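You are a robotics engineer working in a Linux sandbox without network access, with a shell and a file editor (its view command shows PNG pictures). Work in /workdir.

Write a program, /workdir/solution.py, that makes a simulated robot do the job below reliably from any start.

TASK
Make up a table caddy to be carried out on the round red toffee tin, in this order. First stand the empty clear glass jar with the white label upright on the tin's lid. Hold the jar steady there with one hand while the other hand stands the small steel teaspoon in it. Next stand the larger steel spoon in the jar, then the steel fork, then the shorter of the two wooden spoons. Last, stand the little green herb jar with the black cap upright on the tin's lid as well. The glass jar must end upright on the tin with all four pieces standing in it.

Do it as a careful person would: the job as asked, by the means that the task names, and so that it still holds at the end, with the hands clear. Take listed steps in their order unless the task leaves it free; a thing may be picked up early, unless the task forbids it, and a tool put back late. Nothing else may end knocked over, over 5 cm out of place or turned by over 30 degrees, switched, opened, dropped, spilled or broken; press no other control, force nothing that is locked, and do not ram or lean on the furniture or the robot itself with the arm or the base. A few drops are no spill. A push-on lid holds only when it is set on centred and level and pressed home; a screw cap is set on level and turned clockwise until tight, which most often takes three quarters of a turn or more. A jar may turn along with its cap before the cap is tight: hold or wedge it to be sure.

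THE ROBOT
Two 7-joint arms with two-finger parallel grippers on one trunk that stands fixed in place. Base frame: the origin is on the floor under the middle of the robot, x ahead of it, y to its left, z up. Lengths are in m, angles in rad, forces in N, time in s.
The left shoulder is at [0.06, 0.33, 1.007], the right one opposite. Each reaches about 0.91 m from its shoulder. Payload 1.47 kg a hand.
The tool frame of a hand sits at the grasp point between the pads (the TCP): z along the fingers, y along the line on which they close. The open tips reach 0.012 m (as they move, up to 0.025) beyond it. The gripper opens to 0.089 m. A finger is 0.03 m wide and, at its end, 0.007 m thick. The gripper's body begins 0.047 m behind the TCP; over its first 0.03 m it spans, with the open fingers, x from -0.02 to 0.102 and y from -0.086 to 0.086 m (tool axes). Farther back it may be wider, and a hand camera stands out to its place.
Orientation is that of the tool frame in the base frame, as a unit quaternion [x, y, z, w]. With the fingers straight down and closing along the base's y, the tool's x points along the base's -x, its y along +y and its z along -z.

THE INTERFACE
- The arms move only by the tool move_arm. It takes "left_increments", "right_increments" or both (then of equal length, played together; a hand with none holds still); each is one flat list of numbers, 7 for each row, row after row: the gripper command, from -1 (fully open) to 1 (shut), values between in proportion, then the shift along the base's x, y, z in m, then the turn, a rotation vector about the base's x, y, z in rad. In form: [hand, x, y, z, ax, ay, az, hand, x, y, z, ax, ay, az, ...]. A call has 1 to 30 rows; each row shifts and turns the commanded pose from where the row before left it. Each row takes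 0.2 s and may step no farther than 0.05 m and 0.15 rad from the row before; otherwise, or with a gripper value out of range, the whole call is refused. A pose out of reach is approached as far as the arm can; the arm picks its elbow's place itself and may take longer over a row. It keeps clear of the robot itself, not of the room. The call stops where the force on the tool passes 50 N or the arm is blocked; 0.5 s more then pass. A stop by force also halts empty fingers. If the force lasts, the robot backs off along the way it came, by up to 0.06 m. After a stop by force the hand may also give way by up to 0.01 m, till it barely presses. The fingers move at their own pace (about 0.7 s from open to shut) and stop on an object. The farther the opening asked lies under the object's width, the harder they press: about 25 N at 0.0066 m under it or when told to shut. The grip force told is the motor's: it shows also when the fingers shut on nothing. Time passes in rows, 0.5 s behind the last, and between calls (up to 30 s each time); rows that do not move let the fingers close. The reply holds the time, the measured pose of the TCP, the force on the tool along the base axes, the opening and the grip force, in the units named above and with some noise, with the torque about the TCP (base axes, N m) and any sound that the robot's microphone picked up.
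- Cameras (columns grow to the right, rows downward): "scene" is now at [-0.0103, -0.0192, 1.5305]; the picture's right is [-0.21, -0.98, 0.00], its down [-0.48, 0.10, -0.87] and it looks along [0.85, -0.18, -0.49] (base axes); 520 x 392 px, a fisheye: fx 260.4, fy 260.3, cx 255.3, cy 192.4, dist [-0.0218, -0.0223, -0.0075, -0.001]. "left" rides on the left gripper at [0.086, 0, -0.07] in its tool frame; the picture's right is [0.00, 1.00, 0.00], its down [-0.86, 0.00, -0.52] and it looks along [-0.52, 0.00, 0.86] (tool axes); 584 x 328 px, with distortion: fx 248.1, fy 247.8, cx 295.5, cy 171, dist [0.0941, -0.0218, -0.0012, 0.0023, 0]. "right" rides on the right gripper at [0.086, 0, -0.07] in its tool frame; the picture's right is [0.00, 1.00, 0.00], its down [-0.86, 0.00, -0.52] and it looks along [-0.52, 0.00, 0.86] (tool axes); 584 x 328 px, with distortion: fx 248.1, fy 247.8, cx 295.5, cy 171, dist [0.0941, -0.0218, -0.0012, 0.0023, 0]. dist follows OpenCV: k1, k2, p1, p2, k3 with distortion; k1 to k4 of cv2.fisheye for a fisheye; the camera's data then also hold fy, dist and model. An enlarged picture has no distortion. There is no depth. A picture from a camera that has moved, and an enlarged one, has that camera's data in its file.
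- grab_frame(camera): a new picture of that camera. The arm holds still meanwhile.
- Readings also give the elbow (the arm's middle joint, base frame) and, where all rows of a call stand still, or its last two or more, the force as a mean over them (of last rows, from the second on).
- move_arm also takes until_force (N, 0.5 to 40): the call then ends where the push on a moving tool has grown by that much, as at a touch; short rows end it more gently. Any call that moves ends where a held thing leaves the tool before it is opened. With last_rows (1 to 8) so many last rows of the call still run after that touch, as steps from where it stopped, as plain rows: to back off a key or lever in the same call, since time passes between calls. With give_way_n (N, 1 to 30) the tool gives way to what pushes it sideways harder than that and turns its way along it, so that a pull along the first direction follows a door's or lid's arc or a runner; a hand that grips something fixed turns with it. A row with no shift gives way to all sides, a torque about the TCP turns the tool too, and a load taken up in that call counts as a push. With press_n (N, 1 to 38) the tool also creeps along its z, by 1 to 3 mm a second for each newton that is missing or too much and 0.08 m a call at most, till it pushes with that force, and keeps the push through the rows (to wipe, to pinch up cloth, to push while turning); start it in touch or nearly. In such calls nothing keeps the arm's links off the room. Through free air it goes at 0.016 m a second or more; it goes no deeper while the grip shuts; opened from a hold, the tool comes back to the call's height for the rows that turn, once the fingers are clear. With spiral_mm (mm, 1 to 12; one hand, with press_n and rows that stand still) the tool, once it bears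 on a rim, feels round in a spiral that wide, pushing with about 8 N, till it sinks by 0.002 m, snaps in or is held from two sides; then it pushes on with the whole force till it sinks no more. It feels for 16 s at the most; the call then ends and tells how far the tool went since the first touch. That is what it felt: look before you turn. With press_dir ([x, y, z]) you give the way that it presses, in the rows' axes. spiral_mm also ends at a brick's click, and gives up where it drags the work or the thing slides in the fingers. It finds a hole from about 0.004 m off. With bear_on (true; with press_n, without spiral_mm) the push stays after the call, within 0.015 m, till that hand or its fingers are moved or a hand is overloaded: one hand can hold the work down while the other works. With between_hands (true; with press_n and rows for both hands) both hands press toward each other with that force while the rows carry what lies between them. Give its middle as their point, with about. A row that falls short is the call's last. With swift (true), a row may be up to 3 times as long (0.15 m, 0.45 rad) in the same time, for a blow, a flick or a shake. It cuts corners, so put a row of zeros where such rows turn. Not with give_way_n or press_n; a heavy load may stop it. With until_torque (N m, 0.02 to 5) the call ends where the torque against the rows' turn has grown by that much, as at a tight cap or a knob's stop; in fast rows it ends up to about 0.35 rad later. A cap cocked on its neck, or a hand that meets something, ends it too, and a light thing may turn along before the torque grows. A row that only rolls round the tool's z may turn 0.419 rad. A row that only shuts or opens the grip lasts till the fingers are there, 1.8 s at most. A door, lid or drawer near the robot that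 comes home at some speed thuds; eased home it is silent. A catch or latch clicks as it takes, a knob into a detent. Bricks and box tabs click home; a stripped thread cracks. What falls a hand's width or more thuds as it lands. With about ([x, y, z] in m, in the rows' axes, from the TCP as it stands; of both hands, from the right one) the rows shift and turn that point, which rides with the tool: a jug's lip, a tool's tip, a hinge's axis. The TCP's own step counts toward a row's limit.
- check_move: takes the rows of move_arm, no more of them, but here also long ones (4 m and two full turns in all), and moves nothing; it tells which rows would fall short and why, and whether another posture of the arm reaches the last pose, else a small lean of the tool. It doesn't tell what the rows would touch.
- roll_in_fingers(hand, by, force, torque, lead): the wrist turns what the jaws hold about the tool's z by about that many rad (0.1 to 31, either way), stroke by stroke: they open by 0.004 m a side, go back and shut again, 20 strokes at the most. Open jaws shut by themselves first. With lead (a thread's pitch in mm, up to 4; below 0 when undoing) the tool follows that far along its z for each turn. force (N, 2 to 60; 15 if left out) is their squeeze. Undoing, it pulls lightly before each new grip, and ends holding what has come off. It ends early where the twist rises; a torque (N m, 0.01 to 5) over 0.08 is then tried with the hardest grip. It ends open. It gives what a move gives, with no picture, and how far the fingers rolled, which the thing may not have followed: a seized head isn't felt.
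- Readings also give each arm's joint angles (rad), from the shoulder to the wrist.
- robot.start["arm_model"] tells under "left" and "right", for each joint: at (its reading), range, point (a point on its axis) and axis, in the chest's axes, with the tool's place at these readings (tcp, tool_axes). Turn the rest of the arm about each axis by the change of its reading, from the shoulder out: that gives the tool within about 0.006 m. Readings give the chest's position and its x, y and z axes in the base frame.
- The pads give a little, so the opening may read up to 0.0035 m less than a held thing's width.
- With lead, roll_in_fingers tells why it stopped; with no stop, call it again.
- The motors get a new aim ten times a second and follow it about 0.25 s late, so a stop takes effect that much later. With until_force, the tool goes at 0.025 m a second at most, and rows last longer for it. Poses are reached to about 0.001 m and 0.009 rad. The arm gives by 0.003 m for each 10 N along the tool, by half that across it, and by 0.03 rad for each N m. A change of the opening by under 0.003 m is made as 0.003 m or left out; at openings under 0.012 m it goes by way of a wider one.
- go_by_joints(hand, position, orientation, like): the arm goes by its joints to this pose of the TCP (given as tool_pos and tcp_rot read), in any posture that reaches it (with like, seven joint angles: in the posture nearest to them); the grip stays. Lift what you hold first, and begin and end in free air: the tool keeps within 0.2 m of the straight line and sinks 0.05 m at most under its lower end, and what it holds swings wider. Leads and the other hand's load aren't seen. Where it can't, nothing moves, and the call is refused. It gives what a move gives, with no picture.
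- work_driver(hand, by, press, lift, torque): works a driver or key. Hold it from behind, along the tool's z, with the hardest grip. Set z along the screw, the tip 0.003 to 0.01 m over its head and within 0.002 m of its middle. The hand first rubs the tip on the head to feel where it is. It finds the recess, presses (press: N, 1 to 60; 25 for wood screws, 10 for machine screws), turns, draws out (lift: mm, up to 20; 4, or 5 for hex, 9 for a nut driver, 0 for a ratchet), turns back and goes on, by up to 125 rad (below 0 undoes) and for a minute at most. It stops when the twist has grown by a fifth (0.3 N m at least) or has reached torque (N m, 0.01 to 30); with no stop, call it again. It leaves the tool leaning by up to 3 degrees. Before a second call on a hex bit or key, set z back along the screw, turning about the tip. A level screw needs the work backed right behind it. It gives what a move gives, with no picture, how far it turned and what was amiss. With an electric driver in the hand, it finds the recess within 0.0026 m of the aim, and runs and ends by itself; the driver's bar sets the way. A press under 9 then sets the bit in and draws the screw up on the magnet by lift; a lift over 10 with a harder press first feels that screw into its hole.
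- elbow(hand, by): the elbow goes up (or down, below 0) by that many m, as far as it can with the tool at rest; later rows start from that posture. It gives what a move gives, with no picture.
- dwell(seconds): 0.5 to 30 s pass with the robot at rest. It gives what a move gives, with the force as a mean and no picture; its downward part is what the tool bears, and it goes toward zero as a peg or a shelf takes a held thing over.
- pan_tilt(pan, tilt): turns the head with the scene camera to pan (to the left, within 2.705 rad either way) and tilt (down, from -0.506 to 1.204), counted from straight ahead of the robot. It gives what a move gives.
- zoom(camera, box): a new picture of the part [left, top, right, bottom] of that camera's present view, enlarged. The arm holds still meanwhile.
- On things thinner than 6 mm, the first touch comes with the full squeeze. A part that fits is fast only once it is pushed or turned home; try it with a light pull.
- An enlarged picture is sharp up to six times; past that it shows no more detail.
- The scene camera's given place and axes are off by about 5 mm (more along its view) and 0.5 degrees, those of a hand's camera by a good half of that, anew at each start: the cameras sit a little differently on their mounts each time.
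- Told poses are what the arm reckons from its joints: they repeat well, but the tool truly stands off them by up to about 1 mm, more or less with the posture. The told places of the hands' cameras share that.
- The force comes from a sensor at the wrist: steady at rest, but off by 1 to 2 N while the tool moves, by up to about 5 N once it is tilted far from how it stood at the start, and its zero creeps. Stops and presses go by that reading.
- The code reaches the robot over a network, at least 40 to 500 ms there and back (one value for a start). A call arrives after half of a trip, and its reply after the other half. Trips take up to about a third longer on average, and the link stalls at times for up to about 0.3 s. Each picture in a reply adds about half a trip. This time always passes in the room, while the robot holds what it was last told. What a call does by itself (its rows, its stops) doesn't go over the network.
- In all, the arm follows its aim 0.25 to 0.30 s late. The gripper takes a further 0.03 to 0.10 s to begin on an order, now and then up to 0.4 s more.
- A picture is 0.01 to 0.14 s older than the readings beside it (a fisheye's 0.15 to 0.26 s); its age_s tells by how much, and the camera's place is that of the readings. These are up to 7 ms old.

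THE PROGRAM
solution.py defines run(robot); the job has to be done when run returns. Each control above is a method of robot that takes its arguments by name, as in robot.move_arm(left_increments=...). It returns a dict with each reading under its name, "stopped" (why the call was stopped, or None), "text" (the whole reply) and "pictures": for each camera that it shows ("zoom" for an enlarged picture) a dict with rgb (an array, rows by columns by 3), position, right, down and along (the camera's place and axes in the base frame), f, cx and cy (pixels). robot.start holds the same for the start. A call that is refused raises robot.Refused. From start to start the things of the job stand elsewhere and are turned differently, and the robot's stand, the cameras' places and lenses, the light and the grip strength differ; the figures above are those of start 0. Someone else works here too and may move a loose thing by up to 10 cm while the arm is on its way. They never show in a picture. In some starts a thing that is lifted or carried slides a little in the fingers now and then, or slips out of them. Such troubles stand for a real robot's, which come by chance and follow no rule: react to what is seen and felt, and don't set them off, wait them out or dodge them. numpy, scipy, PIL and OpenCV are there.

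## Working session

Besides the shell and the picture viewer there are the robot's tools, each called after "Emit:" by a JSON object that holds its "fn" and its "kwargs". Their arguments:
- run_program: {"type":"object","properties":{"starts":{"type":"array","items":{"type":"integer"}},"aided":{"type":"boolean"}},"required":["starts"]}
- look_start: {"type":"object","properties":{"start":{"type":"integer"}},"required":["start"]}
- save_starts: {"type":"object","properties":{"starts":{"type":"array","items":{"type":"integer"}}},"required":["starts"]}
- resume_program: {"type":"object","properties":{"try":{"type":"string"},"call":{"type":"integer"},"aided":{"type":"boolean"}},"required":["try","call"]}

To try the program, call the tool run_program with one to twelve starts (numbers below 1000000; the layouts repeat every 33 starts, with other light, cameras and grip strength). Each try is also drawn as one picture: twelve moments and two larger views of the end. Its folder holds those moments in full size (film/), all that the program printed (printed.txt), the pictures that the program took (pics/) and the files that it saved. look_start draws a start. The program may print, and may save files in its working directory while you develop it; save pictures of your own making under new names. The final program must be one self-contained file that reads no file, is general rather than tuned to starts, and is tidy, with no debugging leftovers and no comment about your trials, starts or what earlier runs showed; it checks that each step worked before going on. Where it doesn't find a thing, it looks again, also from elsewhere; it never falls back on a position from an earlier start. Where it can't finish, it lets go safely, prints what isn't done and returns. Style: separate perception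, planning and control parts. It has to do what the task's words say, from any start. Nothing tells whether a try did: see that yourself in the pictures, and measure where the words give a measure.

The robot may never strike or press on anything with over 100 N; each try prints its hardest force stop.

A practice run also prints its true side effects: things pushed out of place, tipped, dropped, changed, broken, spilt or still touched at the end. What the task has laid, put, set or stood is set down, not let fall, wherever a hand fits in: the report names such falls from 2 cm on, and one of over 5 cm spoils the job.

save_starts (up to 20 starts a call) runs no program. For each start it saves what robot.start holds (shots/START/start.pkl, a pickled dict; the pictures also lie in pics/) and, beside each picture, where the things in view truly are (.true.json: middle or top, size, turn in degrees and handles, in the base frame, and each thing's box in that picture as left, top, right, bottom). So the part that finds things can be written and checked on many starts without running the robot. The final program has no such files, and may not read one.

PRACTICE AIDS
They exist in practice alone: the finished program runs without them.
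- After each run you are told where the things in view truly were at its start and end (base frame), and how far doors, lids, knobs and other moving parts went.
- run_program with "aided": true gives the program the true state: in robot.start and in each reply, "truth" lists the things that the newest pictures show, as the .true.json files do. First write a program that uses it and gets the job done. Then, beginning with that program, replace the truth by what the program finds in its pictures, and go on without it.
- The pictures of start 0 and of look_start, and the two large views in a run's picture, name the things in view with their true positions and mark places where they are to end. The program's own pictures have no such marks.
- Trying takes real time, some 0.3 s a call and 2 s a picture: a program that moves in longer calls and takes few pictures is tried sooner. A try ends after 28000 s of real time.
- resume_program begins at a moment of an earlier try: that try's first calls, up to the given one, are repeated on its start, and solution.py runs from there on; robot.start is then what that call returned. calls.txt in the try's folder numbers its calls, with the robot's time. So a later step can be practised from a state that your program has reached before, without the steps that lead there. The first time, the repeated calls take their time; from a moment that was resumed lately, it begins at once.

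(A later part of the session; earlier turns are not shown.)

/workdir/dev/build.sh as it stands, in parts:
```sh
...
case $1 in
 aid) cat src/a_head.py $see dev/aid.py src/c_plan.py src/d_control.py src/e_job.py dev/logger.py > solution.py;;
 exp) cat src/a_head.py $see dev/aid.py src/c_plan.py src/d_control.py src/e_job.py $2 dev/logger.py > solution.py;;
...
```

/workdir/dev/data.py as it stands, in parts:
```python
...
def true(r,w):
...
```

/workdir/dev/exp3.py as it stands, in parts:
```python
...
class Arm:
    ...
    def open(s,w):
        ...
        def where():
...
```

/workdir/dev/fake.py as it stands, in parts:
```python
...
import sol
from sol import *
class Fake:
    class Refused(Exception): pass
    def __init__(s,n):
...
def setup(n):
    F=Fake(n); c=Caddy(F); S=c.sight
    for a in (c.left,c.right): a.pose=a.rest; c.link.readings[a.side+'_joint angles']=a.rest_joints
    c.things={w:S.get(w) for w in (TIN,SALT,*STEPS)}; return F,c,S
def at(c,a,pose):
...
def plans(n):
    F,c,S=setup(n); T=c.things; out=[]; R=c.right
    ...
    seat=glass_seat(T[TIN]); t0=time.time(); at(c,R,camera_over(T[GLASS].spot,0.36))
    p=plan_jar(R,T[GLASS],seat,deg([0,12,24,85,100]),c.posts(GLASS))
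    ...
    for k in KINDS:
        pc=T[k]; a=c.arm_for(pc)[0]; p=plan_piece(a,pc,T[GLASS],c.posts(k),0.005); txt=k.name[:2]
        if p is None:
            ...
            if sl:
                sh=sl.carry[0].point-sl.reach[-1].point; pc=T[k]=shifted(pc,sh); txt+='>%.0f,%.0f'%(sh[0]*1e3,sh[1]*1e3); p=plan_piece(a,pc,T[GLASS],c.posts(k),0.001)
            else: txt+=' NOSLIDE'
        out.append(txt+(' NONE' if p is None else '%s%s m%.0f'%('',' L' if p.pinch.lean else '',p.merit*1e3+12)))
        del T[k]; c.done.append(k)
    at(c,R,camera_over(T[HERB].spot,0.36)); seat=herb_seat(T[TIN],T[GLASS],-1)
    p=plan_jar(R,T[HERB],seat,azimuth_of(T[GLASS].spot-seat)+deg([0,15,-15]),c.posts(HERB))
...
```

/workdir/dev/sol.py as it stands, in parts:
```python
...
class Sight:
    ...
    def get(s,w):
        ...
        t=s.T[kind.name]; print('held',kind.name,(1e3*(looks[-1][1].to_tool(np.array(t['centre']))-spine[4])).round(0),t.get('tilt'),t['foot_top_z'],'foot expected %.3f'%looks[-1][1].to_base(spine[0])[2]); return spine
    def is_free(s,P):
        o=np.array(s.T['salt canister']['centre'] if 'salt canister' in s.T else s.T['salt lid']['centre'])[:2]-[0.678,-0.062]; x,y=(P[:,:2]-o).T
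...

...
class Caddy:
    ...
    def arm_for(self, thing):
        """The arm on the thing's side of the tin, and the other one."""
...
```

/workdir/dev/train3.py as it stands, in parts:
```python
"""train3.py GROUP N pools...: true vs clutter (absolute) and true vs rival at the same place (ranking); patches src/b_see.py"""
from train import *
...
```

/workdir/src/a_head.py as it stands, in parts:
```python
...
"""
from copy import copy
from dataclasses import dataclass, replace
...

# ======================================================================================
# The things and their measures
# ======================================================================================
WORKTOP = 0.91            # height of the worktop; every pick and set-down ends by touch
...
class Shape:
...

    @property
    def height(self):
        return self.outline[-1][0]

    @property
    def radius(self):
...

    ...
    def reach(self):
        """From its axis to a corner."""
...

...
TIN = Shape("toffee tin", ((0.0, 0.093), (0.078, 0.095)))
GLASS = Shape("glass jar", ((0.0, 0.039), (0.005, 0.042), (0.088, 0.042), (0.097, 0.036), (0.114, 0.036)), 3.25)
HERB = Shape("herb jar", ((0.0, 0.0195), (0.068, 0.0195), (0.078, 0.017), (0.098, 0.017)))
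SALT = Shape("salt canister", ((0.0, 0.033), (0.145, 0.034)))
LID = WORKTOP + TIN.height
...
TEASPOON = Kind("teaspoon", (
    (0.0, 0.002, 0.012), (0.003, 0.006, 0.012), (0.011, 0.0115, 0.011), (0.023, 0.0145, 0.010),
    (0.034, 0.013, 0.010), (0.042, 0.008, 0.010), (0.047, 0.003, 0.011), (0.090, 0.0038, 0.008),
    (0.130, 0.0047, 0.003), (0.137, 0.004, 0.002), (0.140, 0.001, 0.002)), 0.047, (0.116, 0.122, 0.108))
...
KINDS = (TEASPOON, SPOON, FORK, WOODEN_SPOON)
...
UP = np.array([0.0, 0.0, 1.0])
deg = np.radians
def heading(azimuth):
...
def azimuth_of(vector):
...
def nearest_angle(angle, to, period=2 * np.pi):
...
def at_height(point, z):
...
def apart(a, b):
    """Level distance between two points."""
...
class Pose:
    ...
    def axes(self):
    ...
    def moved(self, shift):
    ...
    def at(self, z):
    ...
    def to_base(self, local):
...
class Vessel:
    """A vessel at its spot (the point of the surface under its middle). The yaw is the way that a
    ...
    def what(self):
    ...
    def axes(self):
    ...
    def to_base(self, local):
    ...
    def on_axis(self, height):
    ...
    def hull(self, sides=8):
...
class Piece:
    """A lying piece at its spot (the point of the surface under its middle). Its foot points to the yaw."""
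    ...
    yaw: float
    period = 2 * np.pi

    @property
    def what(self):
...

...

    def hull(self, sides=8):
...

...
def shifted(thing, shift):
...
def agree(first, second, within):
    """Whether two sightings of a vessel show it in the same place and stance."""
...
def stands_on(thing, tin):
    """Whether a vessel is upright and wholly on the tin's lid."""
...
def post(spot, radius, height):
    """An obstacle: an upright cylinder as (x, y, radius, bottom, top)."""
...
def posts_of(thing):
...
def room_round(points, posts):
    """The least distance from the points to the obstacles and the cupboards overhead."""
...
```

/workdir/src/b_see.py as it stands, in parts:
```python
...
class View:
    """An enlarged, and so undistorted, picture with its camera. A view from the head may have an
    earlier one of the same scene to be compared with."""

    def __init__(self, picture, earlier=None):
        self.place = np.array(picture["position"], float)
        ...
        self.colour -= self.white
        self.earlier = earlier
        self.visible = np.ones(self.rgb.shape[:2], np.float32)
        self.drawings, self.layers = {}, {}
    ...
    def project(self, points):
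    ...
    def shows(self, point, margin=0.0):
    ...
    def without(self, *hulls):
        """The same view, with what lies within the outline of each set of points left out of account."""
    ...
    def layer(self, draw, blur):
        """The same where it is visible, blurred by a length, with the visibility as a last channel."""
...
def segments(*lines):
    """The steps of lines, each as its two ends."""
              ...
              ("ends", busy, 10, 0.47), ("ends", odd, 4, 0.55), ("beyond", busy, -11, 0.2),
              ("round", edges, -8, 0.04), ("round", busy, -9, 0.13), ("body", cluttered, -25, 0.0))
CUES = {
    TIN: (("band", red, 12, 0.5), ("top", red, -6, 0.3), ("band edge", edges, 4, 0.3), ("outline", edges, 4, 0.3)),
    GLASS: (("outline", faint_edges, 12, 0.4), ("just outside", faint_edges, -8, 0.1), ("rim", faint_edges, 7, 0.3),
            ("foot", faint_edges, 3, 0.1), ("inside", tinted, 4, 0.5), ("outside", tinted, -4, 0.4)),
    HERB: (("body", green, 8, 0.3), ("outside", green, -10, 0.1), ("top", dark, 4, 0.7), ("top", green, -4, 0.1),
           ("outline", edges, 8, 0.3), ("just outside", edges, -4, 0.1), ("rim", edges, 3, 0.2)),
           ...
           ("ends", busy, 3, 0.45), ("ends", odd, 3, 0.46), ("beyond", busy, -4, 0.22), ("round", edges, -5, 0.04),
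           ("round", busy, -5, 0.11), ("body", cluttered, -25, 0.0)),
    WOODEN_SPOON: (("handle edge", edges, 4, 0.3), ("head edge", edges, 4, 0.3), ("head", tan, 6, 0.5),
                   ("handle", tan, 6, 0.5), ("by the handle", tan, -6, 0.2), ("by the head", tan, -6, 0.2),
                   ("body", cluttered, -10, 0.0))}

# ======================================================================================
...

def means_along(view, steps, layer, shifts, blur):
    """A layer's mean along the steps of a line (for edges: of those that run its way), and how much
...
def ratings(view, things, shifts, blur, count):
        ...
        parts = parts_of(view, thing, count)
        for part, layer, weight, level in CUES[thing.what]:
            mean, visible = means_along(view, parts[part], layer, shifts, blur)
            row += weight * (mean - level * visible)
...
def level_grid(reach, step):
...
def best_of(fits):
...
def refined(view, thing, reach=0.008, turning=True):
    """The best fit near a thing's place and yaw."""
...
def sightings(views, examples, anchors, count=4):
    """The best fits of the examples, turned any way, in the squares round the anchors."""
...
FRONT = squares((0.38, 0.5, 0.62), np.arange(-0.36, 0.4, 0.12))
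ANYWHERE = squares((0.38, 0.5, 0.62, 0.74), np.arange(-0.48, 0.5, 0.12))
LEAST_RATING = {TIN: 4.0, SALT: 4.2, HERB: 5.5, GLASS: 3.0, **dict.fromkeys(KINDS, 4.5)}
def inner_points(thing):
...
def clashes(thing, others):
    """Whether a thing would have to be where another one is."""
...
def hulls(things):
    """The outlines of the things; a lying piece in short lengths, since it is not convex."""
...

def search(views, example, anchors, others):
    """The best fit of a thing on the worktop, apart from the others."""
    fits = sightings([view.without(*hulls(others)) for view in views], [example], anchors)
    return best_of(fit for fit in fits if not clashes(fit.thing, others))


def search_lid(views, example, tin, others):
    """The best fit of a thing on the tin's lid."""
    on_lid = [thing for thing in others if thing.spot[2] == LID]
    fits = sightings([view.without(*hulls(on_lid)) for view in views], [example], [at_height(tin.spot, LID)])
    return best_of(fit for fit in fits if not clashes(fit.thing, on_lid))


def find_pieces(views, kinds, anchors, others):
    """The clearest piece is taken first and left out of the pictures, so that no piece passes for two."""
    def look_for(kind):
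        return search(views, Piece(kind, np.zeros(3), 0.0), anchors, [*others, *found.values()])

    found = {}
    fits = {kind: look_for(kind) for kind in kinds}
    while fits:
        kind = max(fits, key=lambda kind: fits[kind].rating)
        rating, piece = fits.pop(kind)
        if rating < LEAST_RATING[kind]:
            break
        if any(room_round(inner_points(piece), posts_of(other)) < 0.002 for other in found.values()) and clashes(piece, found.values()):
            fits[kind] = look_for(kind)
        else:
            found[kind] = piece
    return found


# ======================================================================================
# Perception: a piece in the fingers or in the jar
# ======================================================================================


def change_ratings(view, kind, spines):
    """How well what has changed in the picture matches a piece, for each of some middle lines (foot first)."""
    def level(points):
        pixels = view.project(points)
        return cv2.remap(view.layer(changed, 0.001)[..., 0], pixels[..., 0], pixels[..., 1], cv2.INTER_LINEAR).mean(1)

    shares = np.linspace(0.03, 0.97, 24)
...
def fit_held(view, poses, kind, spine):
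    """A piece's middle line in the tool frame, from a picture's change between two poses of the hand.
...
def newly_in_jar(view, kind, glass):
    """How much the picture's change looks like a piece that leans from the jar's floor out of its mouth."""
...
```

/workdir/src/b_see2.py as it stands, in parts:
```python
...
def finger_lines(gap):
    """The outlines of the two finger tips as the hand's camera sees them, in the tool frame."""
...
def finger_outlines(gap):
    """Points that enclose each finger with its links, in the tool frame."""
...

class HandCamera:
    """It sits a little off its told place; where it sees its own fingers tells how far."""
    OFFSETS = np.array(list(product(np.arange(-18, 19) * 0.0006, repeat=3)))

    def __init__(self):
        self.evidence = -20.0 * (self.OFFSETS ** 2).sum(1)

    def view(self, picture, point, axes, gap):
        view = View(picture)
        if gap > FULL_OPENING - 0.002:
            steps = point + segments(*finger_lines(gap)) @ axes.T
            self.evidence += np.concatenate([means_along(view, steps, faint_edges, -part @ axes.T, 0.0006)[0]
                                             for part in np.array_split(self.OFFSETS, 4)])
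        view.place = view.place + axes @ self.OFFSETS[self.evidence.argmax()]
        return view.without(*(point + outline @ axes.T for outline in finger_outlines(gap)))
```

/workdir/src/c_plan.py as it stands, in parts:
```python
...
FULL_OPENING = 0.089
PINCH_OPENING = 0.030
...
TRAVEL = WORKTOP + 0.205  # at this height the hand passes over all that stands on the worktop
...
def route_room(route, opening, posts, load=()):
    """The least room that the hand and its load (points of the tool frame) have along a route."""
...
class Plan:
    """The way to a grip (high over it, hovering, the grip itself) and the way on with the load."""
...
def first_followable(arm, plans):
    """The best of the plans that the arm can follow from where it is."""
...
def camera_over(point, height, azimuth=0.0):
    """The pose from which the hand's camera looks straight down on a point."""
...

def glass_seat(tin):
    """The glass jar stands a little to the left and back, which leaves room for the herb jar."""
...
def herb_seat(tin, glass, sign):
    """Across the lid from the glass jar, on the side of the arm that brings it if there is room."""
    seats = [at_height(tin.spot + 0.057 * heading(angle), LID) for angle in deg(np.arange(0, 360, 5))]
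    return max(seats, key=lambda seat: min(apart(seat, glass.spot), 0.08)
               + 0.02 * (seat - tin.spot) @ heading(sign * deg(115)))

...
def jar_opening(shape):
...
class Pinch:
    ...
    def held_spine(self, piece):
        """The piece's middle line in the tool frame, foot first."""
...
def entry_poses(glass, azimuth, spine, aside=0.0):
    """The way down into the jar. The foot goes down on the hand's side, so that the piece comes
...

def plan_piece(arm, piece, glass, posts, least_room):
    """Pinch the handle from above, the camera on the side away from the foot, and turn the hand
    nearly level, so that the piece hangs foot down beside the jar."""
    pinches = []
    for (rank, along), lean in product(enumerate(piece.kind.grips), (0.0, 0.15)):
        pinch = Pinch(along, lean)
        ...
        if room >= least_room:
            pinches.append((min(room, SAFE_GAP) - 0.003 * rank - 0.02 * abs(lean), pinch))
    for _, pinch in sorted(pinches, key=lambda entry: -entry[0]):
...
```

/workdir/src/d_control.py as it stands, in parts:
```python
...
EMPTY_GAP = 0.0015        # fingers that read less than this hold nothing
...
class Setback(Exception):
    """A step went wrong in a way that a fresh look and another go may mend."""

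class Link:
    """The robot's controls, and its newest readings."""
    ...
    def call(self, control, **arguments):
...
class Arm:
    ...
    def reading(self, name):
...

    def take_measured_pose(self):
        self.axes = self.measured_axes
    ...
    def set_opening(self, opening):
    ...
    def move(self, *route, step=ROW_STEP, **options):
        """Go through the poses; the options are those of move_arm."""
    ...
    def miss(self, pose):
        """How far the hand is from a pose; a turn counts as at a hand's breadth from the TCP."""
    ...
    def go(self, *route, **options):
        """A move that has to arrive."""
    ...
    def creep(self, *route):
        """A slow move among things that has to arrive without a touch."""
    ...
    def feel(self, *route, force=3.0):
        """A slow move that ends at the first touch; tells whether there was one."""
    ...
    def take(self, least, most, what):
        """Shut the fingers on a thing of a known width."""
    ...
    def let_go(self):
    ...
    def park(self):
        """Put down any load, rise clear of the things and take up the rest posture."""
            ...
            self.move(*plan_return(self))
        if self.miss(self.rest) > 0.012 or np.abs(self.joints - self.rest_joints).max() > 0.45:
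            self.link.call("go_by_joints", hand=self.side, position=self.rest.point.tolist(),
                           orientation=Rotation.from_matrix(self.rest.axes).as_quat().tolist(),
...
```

View /workdir/dev/v.png

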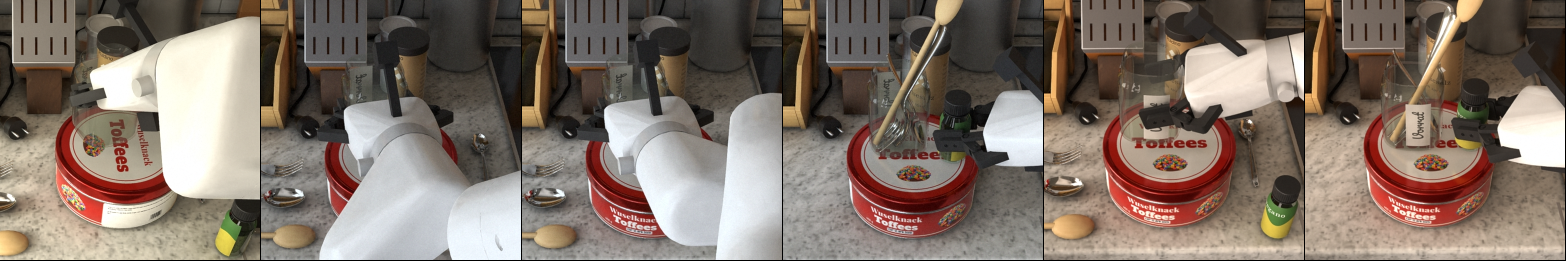

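```bash
cd /workdir; python3 - <<'E'
s=open('src/b_see.py').read()
s=s.replace('''    """An enlarged, and so undistorted, picture with its camera. A view from the head may have an
    earlier one of the same scene to be compared with."""

    def __init__(self, picture, earlier=None):''','''    """An enlarged, and so undistorted, picture with its camera."""

    def __init__(self, picture):''').replace('''        self.earlier = earlier
''','''        self.box = self.earlier = None      # of a view from the head: its part of the whole, and one to compare with
''')
s=s.replace('''        for part, layer, weight, level in CUES[thing.what]:
''','''        for part, layer, weight, level in CUES[thing.what] + (LYING_CUES if thing.fallen else ()):
''').replace(', ("body", cluttered, -25, 0.0))\nCUES',')\nCUES').replace(', ("body", cluttered, -25, 0.0)),',"),").replace(''',
                   ("body", cluttered, -10, 0.0))}''',')}\nLYING_CUES = (("body", cluttered, -25, 0.0),)')
s=s.replace('''        if any(room_round(inner_points(piece), posts_of(other)) < 0.002 for other in found.values()) and clashes(piece, found.values()):''','''        if clashes(piece, found.values()):''')
a,b=s.index('def search(views'),s.index('# ======================================================================================\n# Perception: a piece in the fingers')
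s=s[:a]+'''def search(views, example, anchors, others):
    """The best fit of a thing apart from the others, of which those that stand lower hide nothing."""
    others = [thing for thing in others if thing.spot[2] >= anchors[0][2]]
    fits = sightings([view.without(*hulls(others)) for view in views], [example], anchors)
    return best_of(fit for fit in fits if not clashes(fit.thing, others))


def on_lid(others):
    """The square of the tin's lid, if the tin is among these things."""
    return [[at_height(thing.spot, LID)] for thing in others if thing.what is TIN]


def find_vessel(views, shape, others, fallen=False):
    """A vessel on the worktop or the lid, or None. It is taken to be upright unless it may have fallen."""
    places = [(False, FRONT if shape is HERB else ANYWHERE)] + [(True, ANYWHERE)] * fallen
    if shape in (GLASS, HERB):
        places += [(lying, lid) for lying, _ in places for lid in on_lid(others)]
    fit = best_of(search(views, Vessel(shape, np.zeros(3), 0.0, lying), anchors, others) for lying, anchors in places)
    return fit.thing if fit.rating >= LEAST_RATING[shape] else None


def find_pieces(views, kinds, others, anywhere=False):
    """The clearest piece is taken first and left out of the pictures, so that no piece passes for two."""
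    def look_for(kind):
        return best_of(search(views, Piece(kind, np.zeros(3), 0.0), anchors, [*others, *found.values()])
                       for anchors in ([ANYWHERE, *on_lid(others)] if anywhere else [FRONT]))

    found = {}
    fits = {kind: look_for(kind) for kind in kinds}
    while fits:
        kind = max(fits, key=lambda kind: fits[kind].rating)
        rating, piece = fits.pop(kind)
        if rating < LEAST_RATING[kind]:
            break
        if clashes(piece, found.values()):
            fits[kind] = look_for(kind)
        else:
            found[kind] = piece
    return found


def has_moved(view, thing):
    """Whether a vessel, however much of it is hidden, fits clearly better somewhere near than where it was."""
    nearby = best_of(sightings([view], [thing], [thing.spot + corner for corner in level_grid(0.06, 0.12 / 2)[[0, 2, 6, 8]]]))
    return not agree(nearby.thing, thing, 0.008) and nearby.rating > refined(view, thing, 0.004).rating + 0.5


'''.replace("level_grid(0.06, 0.12 / 2)[[0, 2, 6, 8]]","level_grid(0.06, 0.06)[::2]")+s[b:]
open('src/b_see.py','w').write(s)

s=open('src/a_head.py').read()
s=s.replace("    period = 2 * np.pi\n","    period, fallen = 2 * np.pi, True\n")
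open('src/a_head.py','w').write(s)

s=open('src/b_see2.py').read()
s=s[:s.index('class HandCamera')]+'''class HandCamera:
    """It sits a little off its told place; where it sees its own open fingers tells how far."""
    WHOLE, MIDDLE = [0, 0, 584, 328], [146, 82, 438, 246]
    OFFSETS = np.array(list(product(np.arange(-18, 19) * 0.0006, repeat=3)))

    def __init__(self):
        self.evidence = -20.0 * (self.OFFSETS ** 2).sum(1)

    def view(self, picture, point, axes, gap):
        view = View(picture)
        steps = point + segments(*finger_lines(gap)) @ axes.T
        if gap > FULL_OPENING - 0.002 and view.shows(steps[0, 0]):
            self.evidence += np.concatenate([means_along(view, steps, faint_edges, -part @ axes.T, 0.0006)[0]
                                             for part in np.array_split(self.OFFSETS, 4)])
        view.place = view.place + axes @ self.OFFSETS[self.evidence.argmax()]
        return view.without(*(point + outline @ axes.T for outline in finger_outlines(gap)))


class Sight:
    """Takes the pictures, and keeps those of the present round."""
    SCANNED = np.array([(0.56, -0.15, WORKTOP + 0.03), (0.5, 0.25, WORKTOP)])

    def __init__(self, link):
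        self.link = link
        self.cameras = {"left": HandCamera(), "right": HandCamera()}
        self.whole = self.head_error = None
        self.first_views = [None] * len(self.SCANNED)
        self.head_views, self.hand_views = [], []

    def turn_head(self):
        self.link.call("pan_tilt", pan=0.0, tilt=0.8)
        self.whole = self.link.call("grab_frame", camera="scene")["pictures"]["scene"]

    def zoom(self, camera, box):
        return self.link.call("zoom", camera=camera, box=[int(side) for side in box])["pictures"]["zoom"]

    def close_up(self, point, half, earlier=None):
        """The head's view of a square round a point, to be compared with an earlier one if that is of the same place."""
        whole = self.whole
        seen = np.array([whole["right"], whole["down"], whole["along"]]) @ (point - whole["position"])
        aside, distance = max(np.hypot(*seen[:2]), 1e-9), np.linalg.norm(seen)
        pixel = [whole["cx"], whole["cy"]] + whole["f"] * np.arcsin(aside / distance) * seen[:2] / aside
        box = np.tile(pixel, 2) + whole["f"] * half / distance * np.array([-1, -1, 1, 1])
        same = earlier is not None and np.abs(box - earlier.box).max() < 8
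        box = earlier.box if same else np.clip(box, 0, whole["rgb"].shape[1::-1] * 2)
        view = View(self.zoom("scene", box))
        view.box, view.earlier = box, earlier if same else view
        if self.head_error is not None:
            view.axes = view.axes @ self.head_error.T
        return view

    def align_head(self, as_seen, truly):
        """The head's camera is a little off its told axes; a point that a hand has seen too tells how far."""
        rays = [(point - self.whole["position"]) / np.linalg.norm(point - self.whole["position"]) for point in (as_seen, truly)]
        self.head_error = Rotation.from_rotvec(np.cross(*rays)).as_matrix()
        self.first_views = [None] * len(self.SCANNED) if False else self.first_views

    def scan(self):
        """Begin a round with new views of the worktop from the head."""
        self.head_views = [self.close_up(point, 0.27, first) for point, first in zip(self.SCANNED, self.first_views)]
        self.first_views = [view.earlier for view in self.head_views]
        self.hand_views = []

    def hand_view(self, arm, box=HandCamera.WHOLE):
        picture = self.zoom(arm.side, box)
        return self.cameras[arm.side].view(picture, arm.reading("tool_pos"), arm.measured_axes, arm.gap)

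    def look_with(self, arm):
        self.hand_views.append(self.hand_view(arm))

    def vessel(self, shape, others, fallen=False):
        """Clear glass is too faint against the kitchen for the head to find it."""
        views = self.hand_views if shape is GLASS else self.head_views + self.hand_views
        return find_vessel(views, shape, others, fallen)

    def pieces(self, kinds, others, anywhere=False):
        """The lying pieces that a hand's camera has seen."""
        found = find_pieces(self.head_views + self.hand_views, kinds, others, anywhere)
        return {kind: piece for kind, piece in found.items()
                if any(refined(view.without(*hulls(thing for thing in others if thing.spot[2] >= piece.spot[2])),
                               piece).rating > 1.5 for view in self.hand_views)}

    def close_look(self, arm, thing, others, from_above=False):
        """The thing as the hand's camera sees it close to where it was, or None. Only a look from above tells a vessel's yaw."""
        view = self.hand_view(arm, HandCamera.MIDDLE if from_above and thing.what is GLASS else HandCamera.WHOLE)
        if isinstance(thing, Piece):
            view = view.without(*hulls(other for other in others if other.spot[2] >= thing.spot[2]))
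        fit = refined(view, thing, 0.03 if thing.what is TIN else 0.02, from_above or isinstance(thing, Piece))
        return fit.thing if fit.rating > 1.0 and agree(fit.thing, thing, 0.03 if thing.what is TIN else 0.017) else None

    def is_free(self, points):
        """Whether the head sees bare worktop, or a thing that is known, at these points and a little in front of them."""
        points = np.concatenate([points, points - [0.035, 0.0, 0.0]])
        shown = np.zeros(len(points), bool)
        for view in self.bare_views:
            pixels = view.project(points)[None]
            level, visible = cv2.remap(view.layer(off_worktop, 0.002), pixels[..., 0], pixels[..., 1], cv2.INTER_LINEAR)[0].T
            if level.max() > 0.5:
                return False
        return True
'''
s=s.replace("        self.first_views = [None] * len(self.SCANNED) if False else self.first_views\n","")
a=s.index("    def is_free")
s=s[:a]+'''    def open_worktop(self, things):
        """A test for whether the head sees bare worktop, or one of the things, at and a little in front of some points."""
        views = [view.without(*hulls(things)) for view in self.head_views]

        def is_free(points):
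            points = np.concatenate([points, points - [0.035, 0.0, 0.0]])[None]
            return all(sampled(view, off_worktop, points).max() < 0.5 for view in views)

        return is_free
'''
open('src/b_see2.py','w').write(s)

s=open('src/b_see.py').read()
s=s.replace('''    def level(points):
        pixels = view.project(points)
        return cv2.remap(view.layer(changed, 0.001)[..., 0], pixels[..., 0], pixels[..., 1], cv2.INTER_LINEAR).mean(1)
''','''    def level(points):
        return sampled(view, changed, points).mean(1)
''').replace('''def means_along(''','''def sampled(view, layer, points):
    """A layer's values at rows of points."""
    pixels = view.project(points)
    return cv2.remap(view.layer(layer, 0.001), pixels[..., 0], pixels[..., 1], cv2.INTER_LINEAR)[..., 0]


def means_along(''')
open('src/b_see.py','w').write(s)

s=open('src/c_plan.py').read()
s=s.replace('''def glass_seat(tin):''','''def plan_look(arm, spot, height, posts):
    """The way to where the hand's camera looks down on a spot from that height, or higher if need be."""
    plans, azimuth = [], nearest_angle(0.0, arm.pose.azimuth)
    for rise in np.arange(0.0, 0.13, 0.02):
        pose = camera_over(at_height(spot, height + rise), 0.0, azimuth)
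        for way in ([pose], [arm.pose.at(max(pose.point[2], arm.pose.point[2])), pose]):
            room = route_room([arm.pose, *way], FULL_OPENING, posts)
            if room > 0.004:
                plans.append(Plan(way, [], min(room, 0.02) - 0.1 * rise - 0.001 * len(way)))
    return first_followable(arm, plans)


def contents_posts(glass, kinds):
    """The room that pieces may take up above the jar's mouth, whichever way they lean."""
    longest = max((kind.length for kind in kinds), default=0.0)
    return [post(glass.on_axis(0.88 * along - 0.02), 0.47 * along - 0.022, 0.025)
            for along in np.arange(longest, 0.14, -0.025)]


def glass_seat(tin):''')
s=s.replace('''    seats = [at_height(tin.spot + 0.057 * heading(angle), LID) for angle in deg(np.arange(0, 360, 5))]
    return max(seats, key=lambda seat: min(apart(seat, glass.spot), 0.08)
               + 0.02 * (seat - tin.spot) @ heading(sign * deg(115)))''','''    seats = [at_height(tin.spot + out * heading(angle), LID) for out in (0.057, 0.066) for angle in deg(np.arange(0, 360, 5))]
    return max(seats, key=lambda seat: min(apart(seat, glass.spot), 0.08) - 0.5 * apart(seat, tin.spot)
               + 0.02 * (seat - tin.spot) @ heading(sign * deg(115)))''')
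s=s.replace('''def plan_piece(arm, piece, glass, posts, least_room):''','''def plan_piece(arm, piece, glass, posts, least_room, tried):''').replace('''so that the piece hangs foot down beside the jar."""''','''so that the piece hangs foot down beside the jar. Pinches that were tried come last."""''')
s=s.replace("product(enumerate(piece.kind.grips), (0.0, 0.15)):","product(enumerate(piece.kind.grips), (0.0, 0.15, 0.3)):").replace("- 0.003 * rank - 0.02 * abs(lean), pinch))","- 0.003 * rank - 0.02 * lean - 0.002 * tried.count(pinch), pinch))")
open('src/c_plan.py','w').write(s)
E
cat > src/e_job.py <<'E'


# ======================================================================================
# The job
# ======================================================================================

STEPS = (GLASS, *KINDS, HERB)
TRIES_A_STEP, MOST_ROUNDS = 10, 45
LOOK_HEIGHT = WORKTOP + 0.36
NEAR_LOOKOUTS = ((0.66, -0.15), (0.52, -0.16), (0.5, 0.22))
FAR_LOOKOUTS = ((0.68, -0.34), (0.48, -0.38), (0.42, -0.12), (0.5, 0.02), (0.48, 0.36))


class Caddy:
    """Each round looks at the worktop afresh and takes the first step that is not done."""

    def __init__(self, robot):
        self.link = Link(robot)
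        self.left, self.right = Arm(self.link, "left"), Arm(self.link, "right")
        self.sight = Sight(self.link)
        self.things = {}          # where each thing was last seen, by its shape or kind
        self.seen = set()         # those that were seen in this round
        self.in_jar = []          # the pieces that stand in the jar
        self.jar_view = None      # the last round's close-up of the jar on the lid
        self.carried = None       # the piece that was picked up in the last round
        self.signs = set()        # what speaks for its being in the jar
        self.tries, self.pinches, self.slid = [], {kind: [] for kind in KINDS}, set()

    # ---------------------------------------------------------------- what is known

    def others(self, what):
        return [thing for other, thing in self.things.items() if other is not what]

    def vessels_seen(self, but=None):
        return [thing for thing in self.others(but) if isinstance(thing, Vessel) and thing.what in self.seen]

    def posts(self, without=None):
        """All known things but one, as obstacles."""
        posts = [entry for thing in self.others(without) for entry in posts_of(thing)]
        return posts + (contents_posts(self.things[GLASS], self.in_jar) if self.in_jar else [])

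    def note(self, thing):
        if thing is not None:
            self.things[thing.what] = thing
            self.seen.add(thing.what)

    def is_done(self, step):
        if isinstance(step, Kind):
            return step in self.in_jar
        if not {TIN, step} <= self.seen or not stands_on(self.things[step], self.things[TIN]):
            return False
        return step is HERB or bool(self.in_jar) or apart(self.things[GLASS].spot, glass_seat(self.things[TIN])) < 0.016

    def arms_for(self, spot):
        """The arm on that side of the tin, and the other one."""
        middle = self.things[TIN].spot[1] if TIN in self.things else 0.0
        return (self.left, self.right) if spot[1] > middle + 0.04 else (self.right, self.left)

    def planned(self, purpose, planner, arm, *arguments):
        """A plan from where the arm is, or else from its rest posture."""
        plan = planner(arm, *arguments)
        if plan is None and not arm.is_parked:
            arm.park()
            plan = planner(arm, *arguments)
        if plan is None:
            raise NoWay(f"there is no way to {purpose}")
        return plan

    # ---------------------------------------------------------------- looking

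    def survey(self):
        """Take stock with the head while both hands are out of the way."""
        self.sight.scan()
        self.seen, known_tin = set(), self.things.get(TIN)
        for shape in (TIN, SALT, HERB):
            self.note(self.sight.vessel(shape, self.vessels_seen()))
        if known_tin and agree(known_tin, self.things[TIN], 0.006):
            self.things[TIN] = known_tin
        glass = self.things.get(GLASS)
        if glass and glass.spot[2] == LID and not glass.fallen:
            self.jar_view = self.sight.close_up(glass.on_axis(0.09), 0.17, self.jar_view)
            fit = refined(self.jar_view, glass, 0.02, turning=False)
            if fit.rating > -0.4 and agree(fit.thing, glass, 0.007):
                self.note(glass)
            if self.carried and newly_in_jar(self.jar_view, self.carried, glass) > 0.42:
                self.add_sign(self.carried, "shows in the jar")
        self.carried = None

    def add_sign(self, kind, sign):
        """A piece counts as standing in the jar once two things speak for it."""
        self.signs.add(sign)
        if len(self.signs) >= 2:
            self.in_jar.append(kind)
            self.things.pop(kind, None)
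            self.signs = set()

    def go_over(self, arm, spot, height):
        """Bring the hand's camera to over a spot, with the other hand out of the way."""
        (self.left if arm is self.right else self.right).park()
        arm.set_opening(FULL_OPENING)
        arm.go(*self.planned("look from above", plan_look, arm, spot, height, self.posts()).reach)

    def look_from(self, lookouts):
        for spot in lookouts:
            arm, _ = self.arms_for(spot)
            with suppress(NoWay):
                self.go_over(arm, spot, LOOK_HEIGHT)
                self.sight.look_with(arm)

    def find(self, what):
        """Look with the hands' cameras: where the thing was last seen, then from ever more lookouts."""
        last = [self.things[what].spot] if what in self.things else []
        for stage, lookouts in enumerate((last, NEAR_LOOKOUTS, FAR_LOOKOUTS)):
            if what in self.seen or not len(lookouts):
                continue
            self.look_from(lookouts)
            if isinstance(what, Shape):
                self.note(self.sight.vessel(what, self.vessels_seen(what), fallen=what in self.tries))
            if isinstance(what, Kind) or not any(kind in self.things for kind in KINDS):
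                lying = [kind for kind in KINDS if kind not in self.in_jar]
                anywhere = stage == 2 or bool(self.pinches.get(what))
                for piece in self.sight.pieces(lying, self.vessels_seen(), anywhere).values():
                    self.note(piece)
        return what in self.seen

    def look_closely(self, arm, what, from_above=False):
        """The thing as the hand's camera sees it now, close to where it was."""
        thing = self.sight.close_look(arm, self.things[what], self.vessels_seen(what), from_above)
        if thing is None:
            raise Setback(f"the {what.name} is not where it was seen")
        return thing

    def look_down_on(self, arm, shape):
        jar = self.things[shape]
        self.go_over(arm, jar.spot, max(jar.hull()[:, 2].max() + 0.2, LOOK_HEIGHT))
        self.note(self.look_closely(arm, shape, from_above=True))

    def check_tin(self):
        if has_moved(self.sight.close_up(self.things[TIN].on_axis(0.1), 0.17), self.things[TIN]):
            raise Setback("the tin has moved")

    def align_head(self):
        """Let a hand see the tin too, and take its word for where that is."""
        tin = self.things[TIN]
        self.go_over(self.right, tin.spot, LOOK_HEIGHT)
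        truly = self.look_closely(self.right, TIN)
        self.right.park()
        self.check_tin()
        self.sight.align_head(tin.on_axis(TIN.height), truly.on_axis(TIN.height))
        self.note(truly)

    # ---------------------------------------------------------------- the jars

    def correction(self, arm, shape):
        """How far a last look on the way in moves the grip. The glass jar all but fills the jaws, and
        its place is known better from above, so for it that look only tells whether it is still there."""
        shift = self.look_closely(arm, shape).spot - self.things[shape].spot
        return shift * (shape is not GLASS)

    def stand_jar(self, arm, shape, seat, bearings):
        """Grip the jar, bring it to over its seat and lower it till it meets the lid."""
        if self.things[shape].period:
            self.look_down_on(arm, shape)
        plan = self.planned(f"the {shape.name}", plan_jar, arm, self.things[shape], seat, bearings, self.posts(shape))
        high, hover, grip = plan.reach
        arm.set_opening(jar_opening(shape))
        arm.go(high)
        arm.go(hover, step=0.02)
        shift = self.correction(arm, shape)
        arm.creep(hover.moved(shift), grip.moved(shift))
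        arm.take(2 * shape.radius - 0.005, 2 * shape.radius + 0.004, shape.name)
        arm.go(arm.pose.moved(0.015 * UP), plan.carry[0].moved(shift), *plan.carry[1:-2], step=0.022)
        arm.way_out = -0.07 * heading(plan.carry[-1].azimuth) if shape is HERB else None
        arm.go(*plan.carry[-2:], step=0.022)
        self.check_tin()
        if not arm.feel(arm.pose.moved(-0.034 * UP), force=4.0):
            raise Setback(f"the {shape.name} did not meet the lid")
        arm.let_go()
        self.things[shape] = Vessel(shape, seat, arm.pose.azimuth)

    def stand_glass(self):
        arm, _ = self.arms_for(self.things[GLASS].spot)
        self.stand_jar(arm, GLASS, glass_seat(self.things[TIN]), -arm.sign * deg([0, 12, 24, 85, 100]))

    def stand_herb(self):
        arm, _ = self.arms_for(self.things[HERB].spot)
        glass = self.things[GLASS]
        seat = herb_seat(self.things[TIN], glass, arm.sign)
        self.stand_jar(arm, HERB, seat, azimuth_of(glass.spot - seat) + deg([0, 15, -15]))

    # ---------------------------------------------------------------- the cutlery

    def steady_glass(self, arm):
        self.look_down_on(arm, GLASS)
        arm.park()
        high, back, grip = self.planned("steady the glass jar", plan_steadying, arm, self.things[GLASS]).reach
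        arm.go(high, back)
        self.look_closely(arm, GLASS)
        arm.way_out = -0.09 * heading(grip.azimuth)
        arm.creep(grip)
        arm.take(2 * GLASS.radius - 0.005, 2 * GLASS.radius + 0.004, GLASS.name)

    def hover_over(self, arm, kind, plan):
        """Go to over the piece, look at it once more, and give the hover and grip poses for it."""
        arm.set_opening(PINCH_OPENING)
        arm.go(plan.reach[0])
        arm.creep(plan.reach[1])
        self.note(self.look_closely(arm, kind))
        return plan.pinch.reach(self.things[kind], arm.pose.azimuth)

    def slide_into_the_open(self, arm, kind):
        is_free = self.sight.open_worktop(self.vessels_seen())
        plan = self.planned(f"the {kind.name}", plan_slide, arm, self.things[kind], self.posts(kind), is_free)
        hover, press = self.hover_over(arm, kind, plan)
        arm.set_opening(0.0)
        if not arm.feel(hover, press.moved(-0.004 * UP)) or arm.pose.point[2] > press.point[2] + 0.022:
            raise Setback(f"the finger did not come down on the {kind.name}")
        shift = plan.carry[0].point - plan.reach[-1].point
        arm.move(arm.pose.moved(shift), step=0.008, press_n=4.0)
        self.things[kind] = shifted(self.things[kind], shift)

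    def pick_up_piece(self, arm, kind, plan):
        hover, grip = self.hover_over(arm, kind, plan)
        self.pinches[kind].append(plan.pinch)
        if not arm.feel(hover, grip.moved(-0.006 * UP)) or arm.pose.point[2] > grip.point[2] + 0.01:
            raise Setback(f"the fingers did not get down beside the {kind.name}")
        arm.take(EMPTY_GAP, 0.016, kind.name)
        self.carried, self.signs = kind, set()
        arm.go(arm.pose.moved(0.015 * UP), arm.pose.at(TRAVEL), step=0.02)
        return plan.pinch.held_spine(self.things[kind])

    def measure_held_piece(self, arm, kind, spine, way):
        """Show the piece to the head from two sides, to learn how it now sits in the fingers."""
        middle, view, poses = self.things[GLASS].on_axis(0.2) + [0.0, arm.sign * 0.04, 0.0], None, []
        for route in (way[:-1], way[-1:]):
            arm.go(*route)
            view = self.sight.close_up(middle, 0.17, view)
            poses.append(arm.pose)
        rating, spine = fit_held(view, poses, kind, spine)
        if rating < 0.35:
            raise Setback(f"the {kind.name} is not to be seen in the fingers")
        return spine

    def lower_into_jar(self, arm, kind, spine):
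        """Feel down to the jar's floor, at another place if something is in the way."""
        azimuth = arm.pose.azimuth
        for aside in (0.0, 0.01, -0.01):
            entry = entry_poses(self.things[GLASS], azimuth, spine, aside)
            arm.go(entry[0], step=0.015)
            arm.way_out = -0.05 * heading(azimuth) + 0.02 * UP
            arm.feel(*entry[1:])
            if arm.pose.to_base(spine[0])[2] < LID + 0.03:
                return
        raise Setback(f"the {kind.name} did not go down to the jar's floor")

    def stand_piece(self, kind):
        arm, other = self.arms_for(self.things[kind].spot)
        other.park()
        if kind is TEASPOON:
            arm.park()
        try:
            plan = self.planned(f"the {kind.name}", plan_piece, arm, self.things[kind], self.things[GLASS],
                                self.posts(kind), 0.001 if kind in self.slid else 0.005, self.pinches[kind])
        except NoWay:
            self.slid.add(kind)
            self.slide_into_the_open(arm, kind)
            return
        if kind is TEASPOON:
            self.steady_glass(other)
        spine = self.pick_up_piece(arm, kind, plan)
        self.lower_into_jar(arm, kind, self.measure_held_piece(arm, kind, spine, plan.carry[1:]))
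        arm.let_go()
        self.add_sign(kind, "was let go on the jar's floor")

    # ---------------------------------------------------------------- the whole

    def clear_hands(self):
        """The hand that steadies the jar lets go last."""
        for arm in sorted((self.left, self.right), key=lambda arm: len(arm.trail) == 1):
            arm.park()

    def take_step(self, step):
        if isinstance(step, Kind) and not self.find(step):
            self.add_sign(step, "lies nowhere")
            if not self.is_done(step):
                raise Setback(f"the {step.name} is not to be seen")
        elif isinstance(step, Kind):
            self.stand_piece(step)
        elif step not in self.seen:
            raise Setback(f"the {step.name} is not to be seen")
        elif step is GLASS:
            self.stand_glass()
        else:
            self.stand_herb()

    def play_round(self):
        """Tells whether there is more to be done, and hope of doing it."""
        self.clear_hands()
        self.survey()
        if not self.find(TIN):
            raise Setback("the toffee tin is not to be seen")
        if self.sight.head_error is None:
            self.align_head()
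            return True
        self.find(GLASS)
        self.find(HERB)
        step = next((step for step in STEPS if not self.is_done(step)), None)
        upset = step is GLASS and GLASS in self.seen and self.in_jar
        if step is None or upset or self.tries.count(step) >= TRIES_A_STEP:
            return False
        self.tries.append(step)
        self.take_step(step)
        return True

    def make(self):
        self.sight.turn_head()
        for _ in range(MOST_ROUNDS):
            try:
                if not self.play_round():
                    break
            except Setback as setback:
                print(f"Setback: {setback}.")
        with suppress(Setback):
            self.clear_hands()
        undone = [step.name for step in STEPS if not self.is_done(step)]
        print(f"Not in place: {', '.join(undone)}." if undone else "The caddy is made up.")


def run(robot):
    Caddy(robot).make()
E
python3 - <<'E'
s=open('/workdir/src/d_control.py').read()
s=s.replace('''class Link:''','''class NoWay(Setback):
    """No route was found."""


class Link:''').replace('''    def take_measured_pose(self):''','''    @property
    def is_parked(self):
        return self.miss(self.rest) < 0.012 and np.abs(self.joints - self.rest_joints).max() < 0.45

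    def take_measured_pose(self):''').replace("        if self.miss(self.rest) > 0.012 or np.abs(self.joints - self.rest_joints).max() > 0.45:\n","        if not self.is_parked:\n")
open('/workdir/src/d_control.py','w').write(s)
s=open('/workdir/src/a_head.py').read()
s=s.replace("from copy import copy","from contextlib import suppress\nfrom copy import copy")
open('/workdir/src/a_head.py','w').write(s)
E
dev/build.sh log && echo built; python3 - <<'E'
import json
for l in open('/workdir/runs/011_start36/log.jsonl'):
    d=json.loads(l)
    if d['pics']: print(d['n'],d['call'],d['pics'],d['args'],'left_tool_pos' in d)
E
```

```text
built
0 start ['scene', 'right', 'left'] {} True
2 grab_frame ['scene'] {'camera': 'scene'} False
7 zoom ['zoom'] {'camera': 'scene', 'box': [217, 100, 388, 271]} False
8 zoom ['zoom'] {'camera': 'scene', 'box': [90, 121, 260, 291]} False
10 grab_frame ['right'] {'camera': 'right'} False
11 zoom ['zoom'] {'camera': 'right', 'box': [0, 0, 584, 328]} False
13 grab_frame ['right'] {'camera': 'right'} False
14 zoom ['zoom'] {'camera': 'right', 'box': [146, 82, 438, 246]} False
16 grab_frame ['right'] {'camera': 'right'} False
19 grab_frame ['right'] {'camera': 'right'} False
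22 grab_frame ['right'] {'camera': 'right'} False
24 grab_frame ['left'] {'camera': 'left'} False
27 grab_frame ['left'] {'camera': 'left'} False
```

```bash
cd /workdir; python3 - <<'E'
s=open('src/e_job.py').read()
s=s.replace("self.note(self.sight.vessel(shape, self.vessels_seen()))","self.note(self.sight.vessel(shape, self.vessels_seen(), fallen=shape in self.tries))")
s=s.replace("fallen=what in self.tries))","fallen=stage == 2 or what in self.tries))")
open('src/e_job.py','w').write(s)
s=open('dev/fake.py').read()
s=s.replace("from sol import *\n","from sol import *\nfrom data import true\n")
s=s.replace("c.things={w:S.get(w) for w in (TIN,SALT,*STEPS)}; return F,c,S","""c.things={w:true(dict(T=F.T),w) for w in (TIN,SALT,*STEPS)}
    def is_free(P):
        x,y=(P-F.off)[:,:2].T; return bool(np.all((x>0.37)&(y>-0.215)&(y<0.45)&(x<np.where(y<-0.12,0.76,0.57))))
    S.is_free=is_free; return F,c,S""").replace("c.posts(k),0.005)","c.posts(k),0.005,[])").replace("c.posts(k),0.001)","c.posts(k),0.001,[])").replace("c.done.append(k)","c.in_jar.append(k)")
s=s.replace("pc=T[k]; a=c.arm_for(pc)[0]; p=","""pc=T[k]; a=c.arms_for(pc.spot)[0]; at(c,a,a.rest); lk=plan_look(a,pc.spot,LOOK_HEIGHT,c.posts())
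        if lk is None: out.append('NOLOOK')
        elif lk.merit<0.018: out.append('look%.0f'%(1e3*lk.reach[-1].point[2]))
        if k is not TEASPOON and lk: at(c,a,lk.reach[-1])
        p=""").replace("at(c,R,camera_over(T[HERB].spot,0.36)); seat","at(c,R,R.rest); seat").replace("' L' if p.pinch.lean else ''","' L%.0f'%(100*p.pinch.lean) if p.pinch.lean else ''")
open('dev/fake.py','w').write(s)
E
dev/build.sh log; cd dev; time python3 fake.py
```

```text
0 gl 6>12 l72 h57 r18 pot53 v4|te>63,-17 m4|sp m11|fo m6|sh m-8|he 81>80 l72 h46 m12 2s
1 gl 82>85 l72 h57 r74 pot4 v4|te>77,-21 m-5|sp m12|fo m11|sh m11|he 50>50 l72 h46 m12 2s
2 gl 71>85 l72 h57 r37 pot52 v3|te>80,0 m-5|sp m11|fo m11|sh m11|he 80>80 l72 h46 m12 2s
3 gl 82>85 l72 h57 r74 pot4 v4|te>45,-47 m7|sp m11|fo m11|sh m11|he 48>50 l72 h46 m12 2s
4 gl 21>24 l50 h78 r35 pot62 v4|te L30 m13|sp m11|fo m11|sh m11|he 81>80 l72 h46 m12 2s
5 gl 67>85 l72 h57 r38 pot60 v3|te>56,-33 m4|sp m11|fo m11|sh m11|he 50>50 l72 h46 m12 2s
6 gl 21>24 l50 h78 r32 pot76 v3|te>63,-17 m4|sp m11|fo m11|sh m11|he 76>80 l72 h46 m12 2s
7 gl 34>24 l50 h78 r32 pot74 v3|te m12|sp m11|fo m11|sh m13|he 78>80 l72 h46 m12 2s
8 gl 40>24 l62 h71 r52 pot64 v3|te>63,-17 m4|sp m11|fo m6|sh m13|he 66>65 l72 h46 m12 2s
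9 gl 13>12 l62 h71 r22 pot62 v4|te>121,-32 m4|sp m11|fo m11|sh m13|he 68>65 l72 h46 m12 2s
10 gl 81>85 l72 h57 r37 pot48 v4|te>63,-17 m4|sp m11|fo m11|sh m11|he 53>50 l72 h46 m12 2s
11 gl 29>24 l50 h78 r37 pot68 v3|te>106,-28 m4|sp m11|fo m11|sh m3|he 81>80 l72 h46 m12 3s
12 gl 83>85 l72 h57 r51 pot31 v4|te>63,-17 m-5|sp m11|fo m11|sh m11|he 54>50 l72 h46 m12 2s
13 gl 88>85 l72 h57 r57 pot22 v4|te>63,-17 m-5|sp m11|fo m11|sh m11|he 77>80 l72 h46 m12 2s
14 gl 69>85 l72 h57 r38 pot50 v4|te>80,0 m10|sp m13|fo m11|sh m13|he 71>65 l72 h46 m12 2s
15 gl 10>12 l50 h78 r17 pot42 v4|te m10|sp L30 m13|fo m11|sh m11|he 82>80 l72 h46 m12 1s
16 gl 82>85 l72 h57 r74 pot4 v4|te>63,-17 m-5|sp m11|fo m11|sh m11|he 75>80 l72 h46 m12 2s
17 gl -16>0 l62 h71 r15 pot62 v3|te>63,-17 m11|sp m11|fo m11|sh m13|he 49>50 l72 h46 m12 2s
18 gl 82>85 l72 h57 r37 pot4 v4|te m12|sp m11|fo m11|sh m13|he 68>65 l72 h46 m12 1s
19 gl 17>12 l72 h57 r20 pot47 v4|te>63,-17 m4|sp m11|fo m6|sh m-8|he 51>50 l72 h46 m12 2s
20 gl 73>85 l72 h57 r50 pot34 v4|te>80,0 m-5|sp m11|fo m11|sh m11|he 63>65 l72 h46 m12 2s
21 gl 4>0 l50 h78 r35 pot66 v3|te>63,-17 m4|sp m11|fo m6|sh m11|he 68>65 l72 h46 m12 2s
22 gl 82>85 l72 h57 r59 pot4 v4|te m10|sp m11|fo m11|sh m11|he 74>80 l72 h46 m12 1s
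23 gl 6>12 l50 h78 r21 pot53 v4|te>63,-17 L15 m11|sp m11|fo m11|sh m11|he 77>80 l72 h46 m12 2s
24 gl 30>24 l50 h78 r37 pot71 v3|te m12|sp m11|fo m11|sh m11|he 51>50 l72 h46 m12 2s
25 gl 35>24 l62 h71 r42 pot70 v3|te>63,-17 m11|sp m11|fo m11|sh m13|he 82>80 l72 h46 m12 2s
26 gl 87>85 l72 h57 r47 pot22 v4|te m8|sp m11|fo m11|sh m11|he 85>80 l72 h46 m12 1s
27 gl 82>85 l72 h57 r69 pot4 v4|te m12|sp m11|fo m11|sh m4|he 66>65 l72 h46 m12 1s
28 gl 82>85 l72 h57 r48 pot4 v4|te m12|sp m11|fo L30 m-2|sh m13|he 82>80 l72 h46 m12 1s
29 gl 87>85 l72 h57 r61 pot36 v4|te>136,34 L15 m13|sp m11|fo m11|sh m13|he 76>80 l72 h46 m12 2s
30 gl 23>24 l50 h78 r33 pot61 v4|te>63,-17 m4|sp m11|fo L30 m-2|sh m-8|he 49>50 l72 h46 m12 3s
31 gl 82>85 l72 h57 r44 pot4 v4|te m7|sp m11|fo m11|sh m11|he 76>80 l72 h46 m12 1s
32 gl 41>24 l72 h57 r40 pot67 v3|te>80,0 m4|sp m12|fo m6|sh m-8|he 55>50 l72 h46 m12 2s
real	1m6.793s
user	0m59.866s
sys	0m6.857s
```

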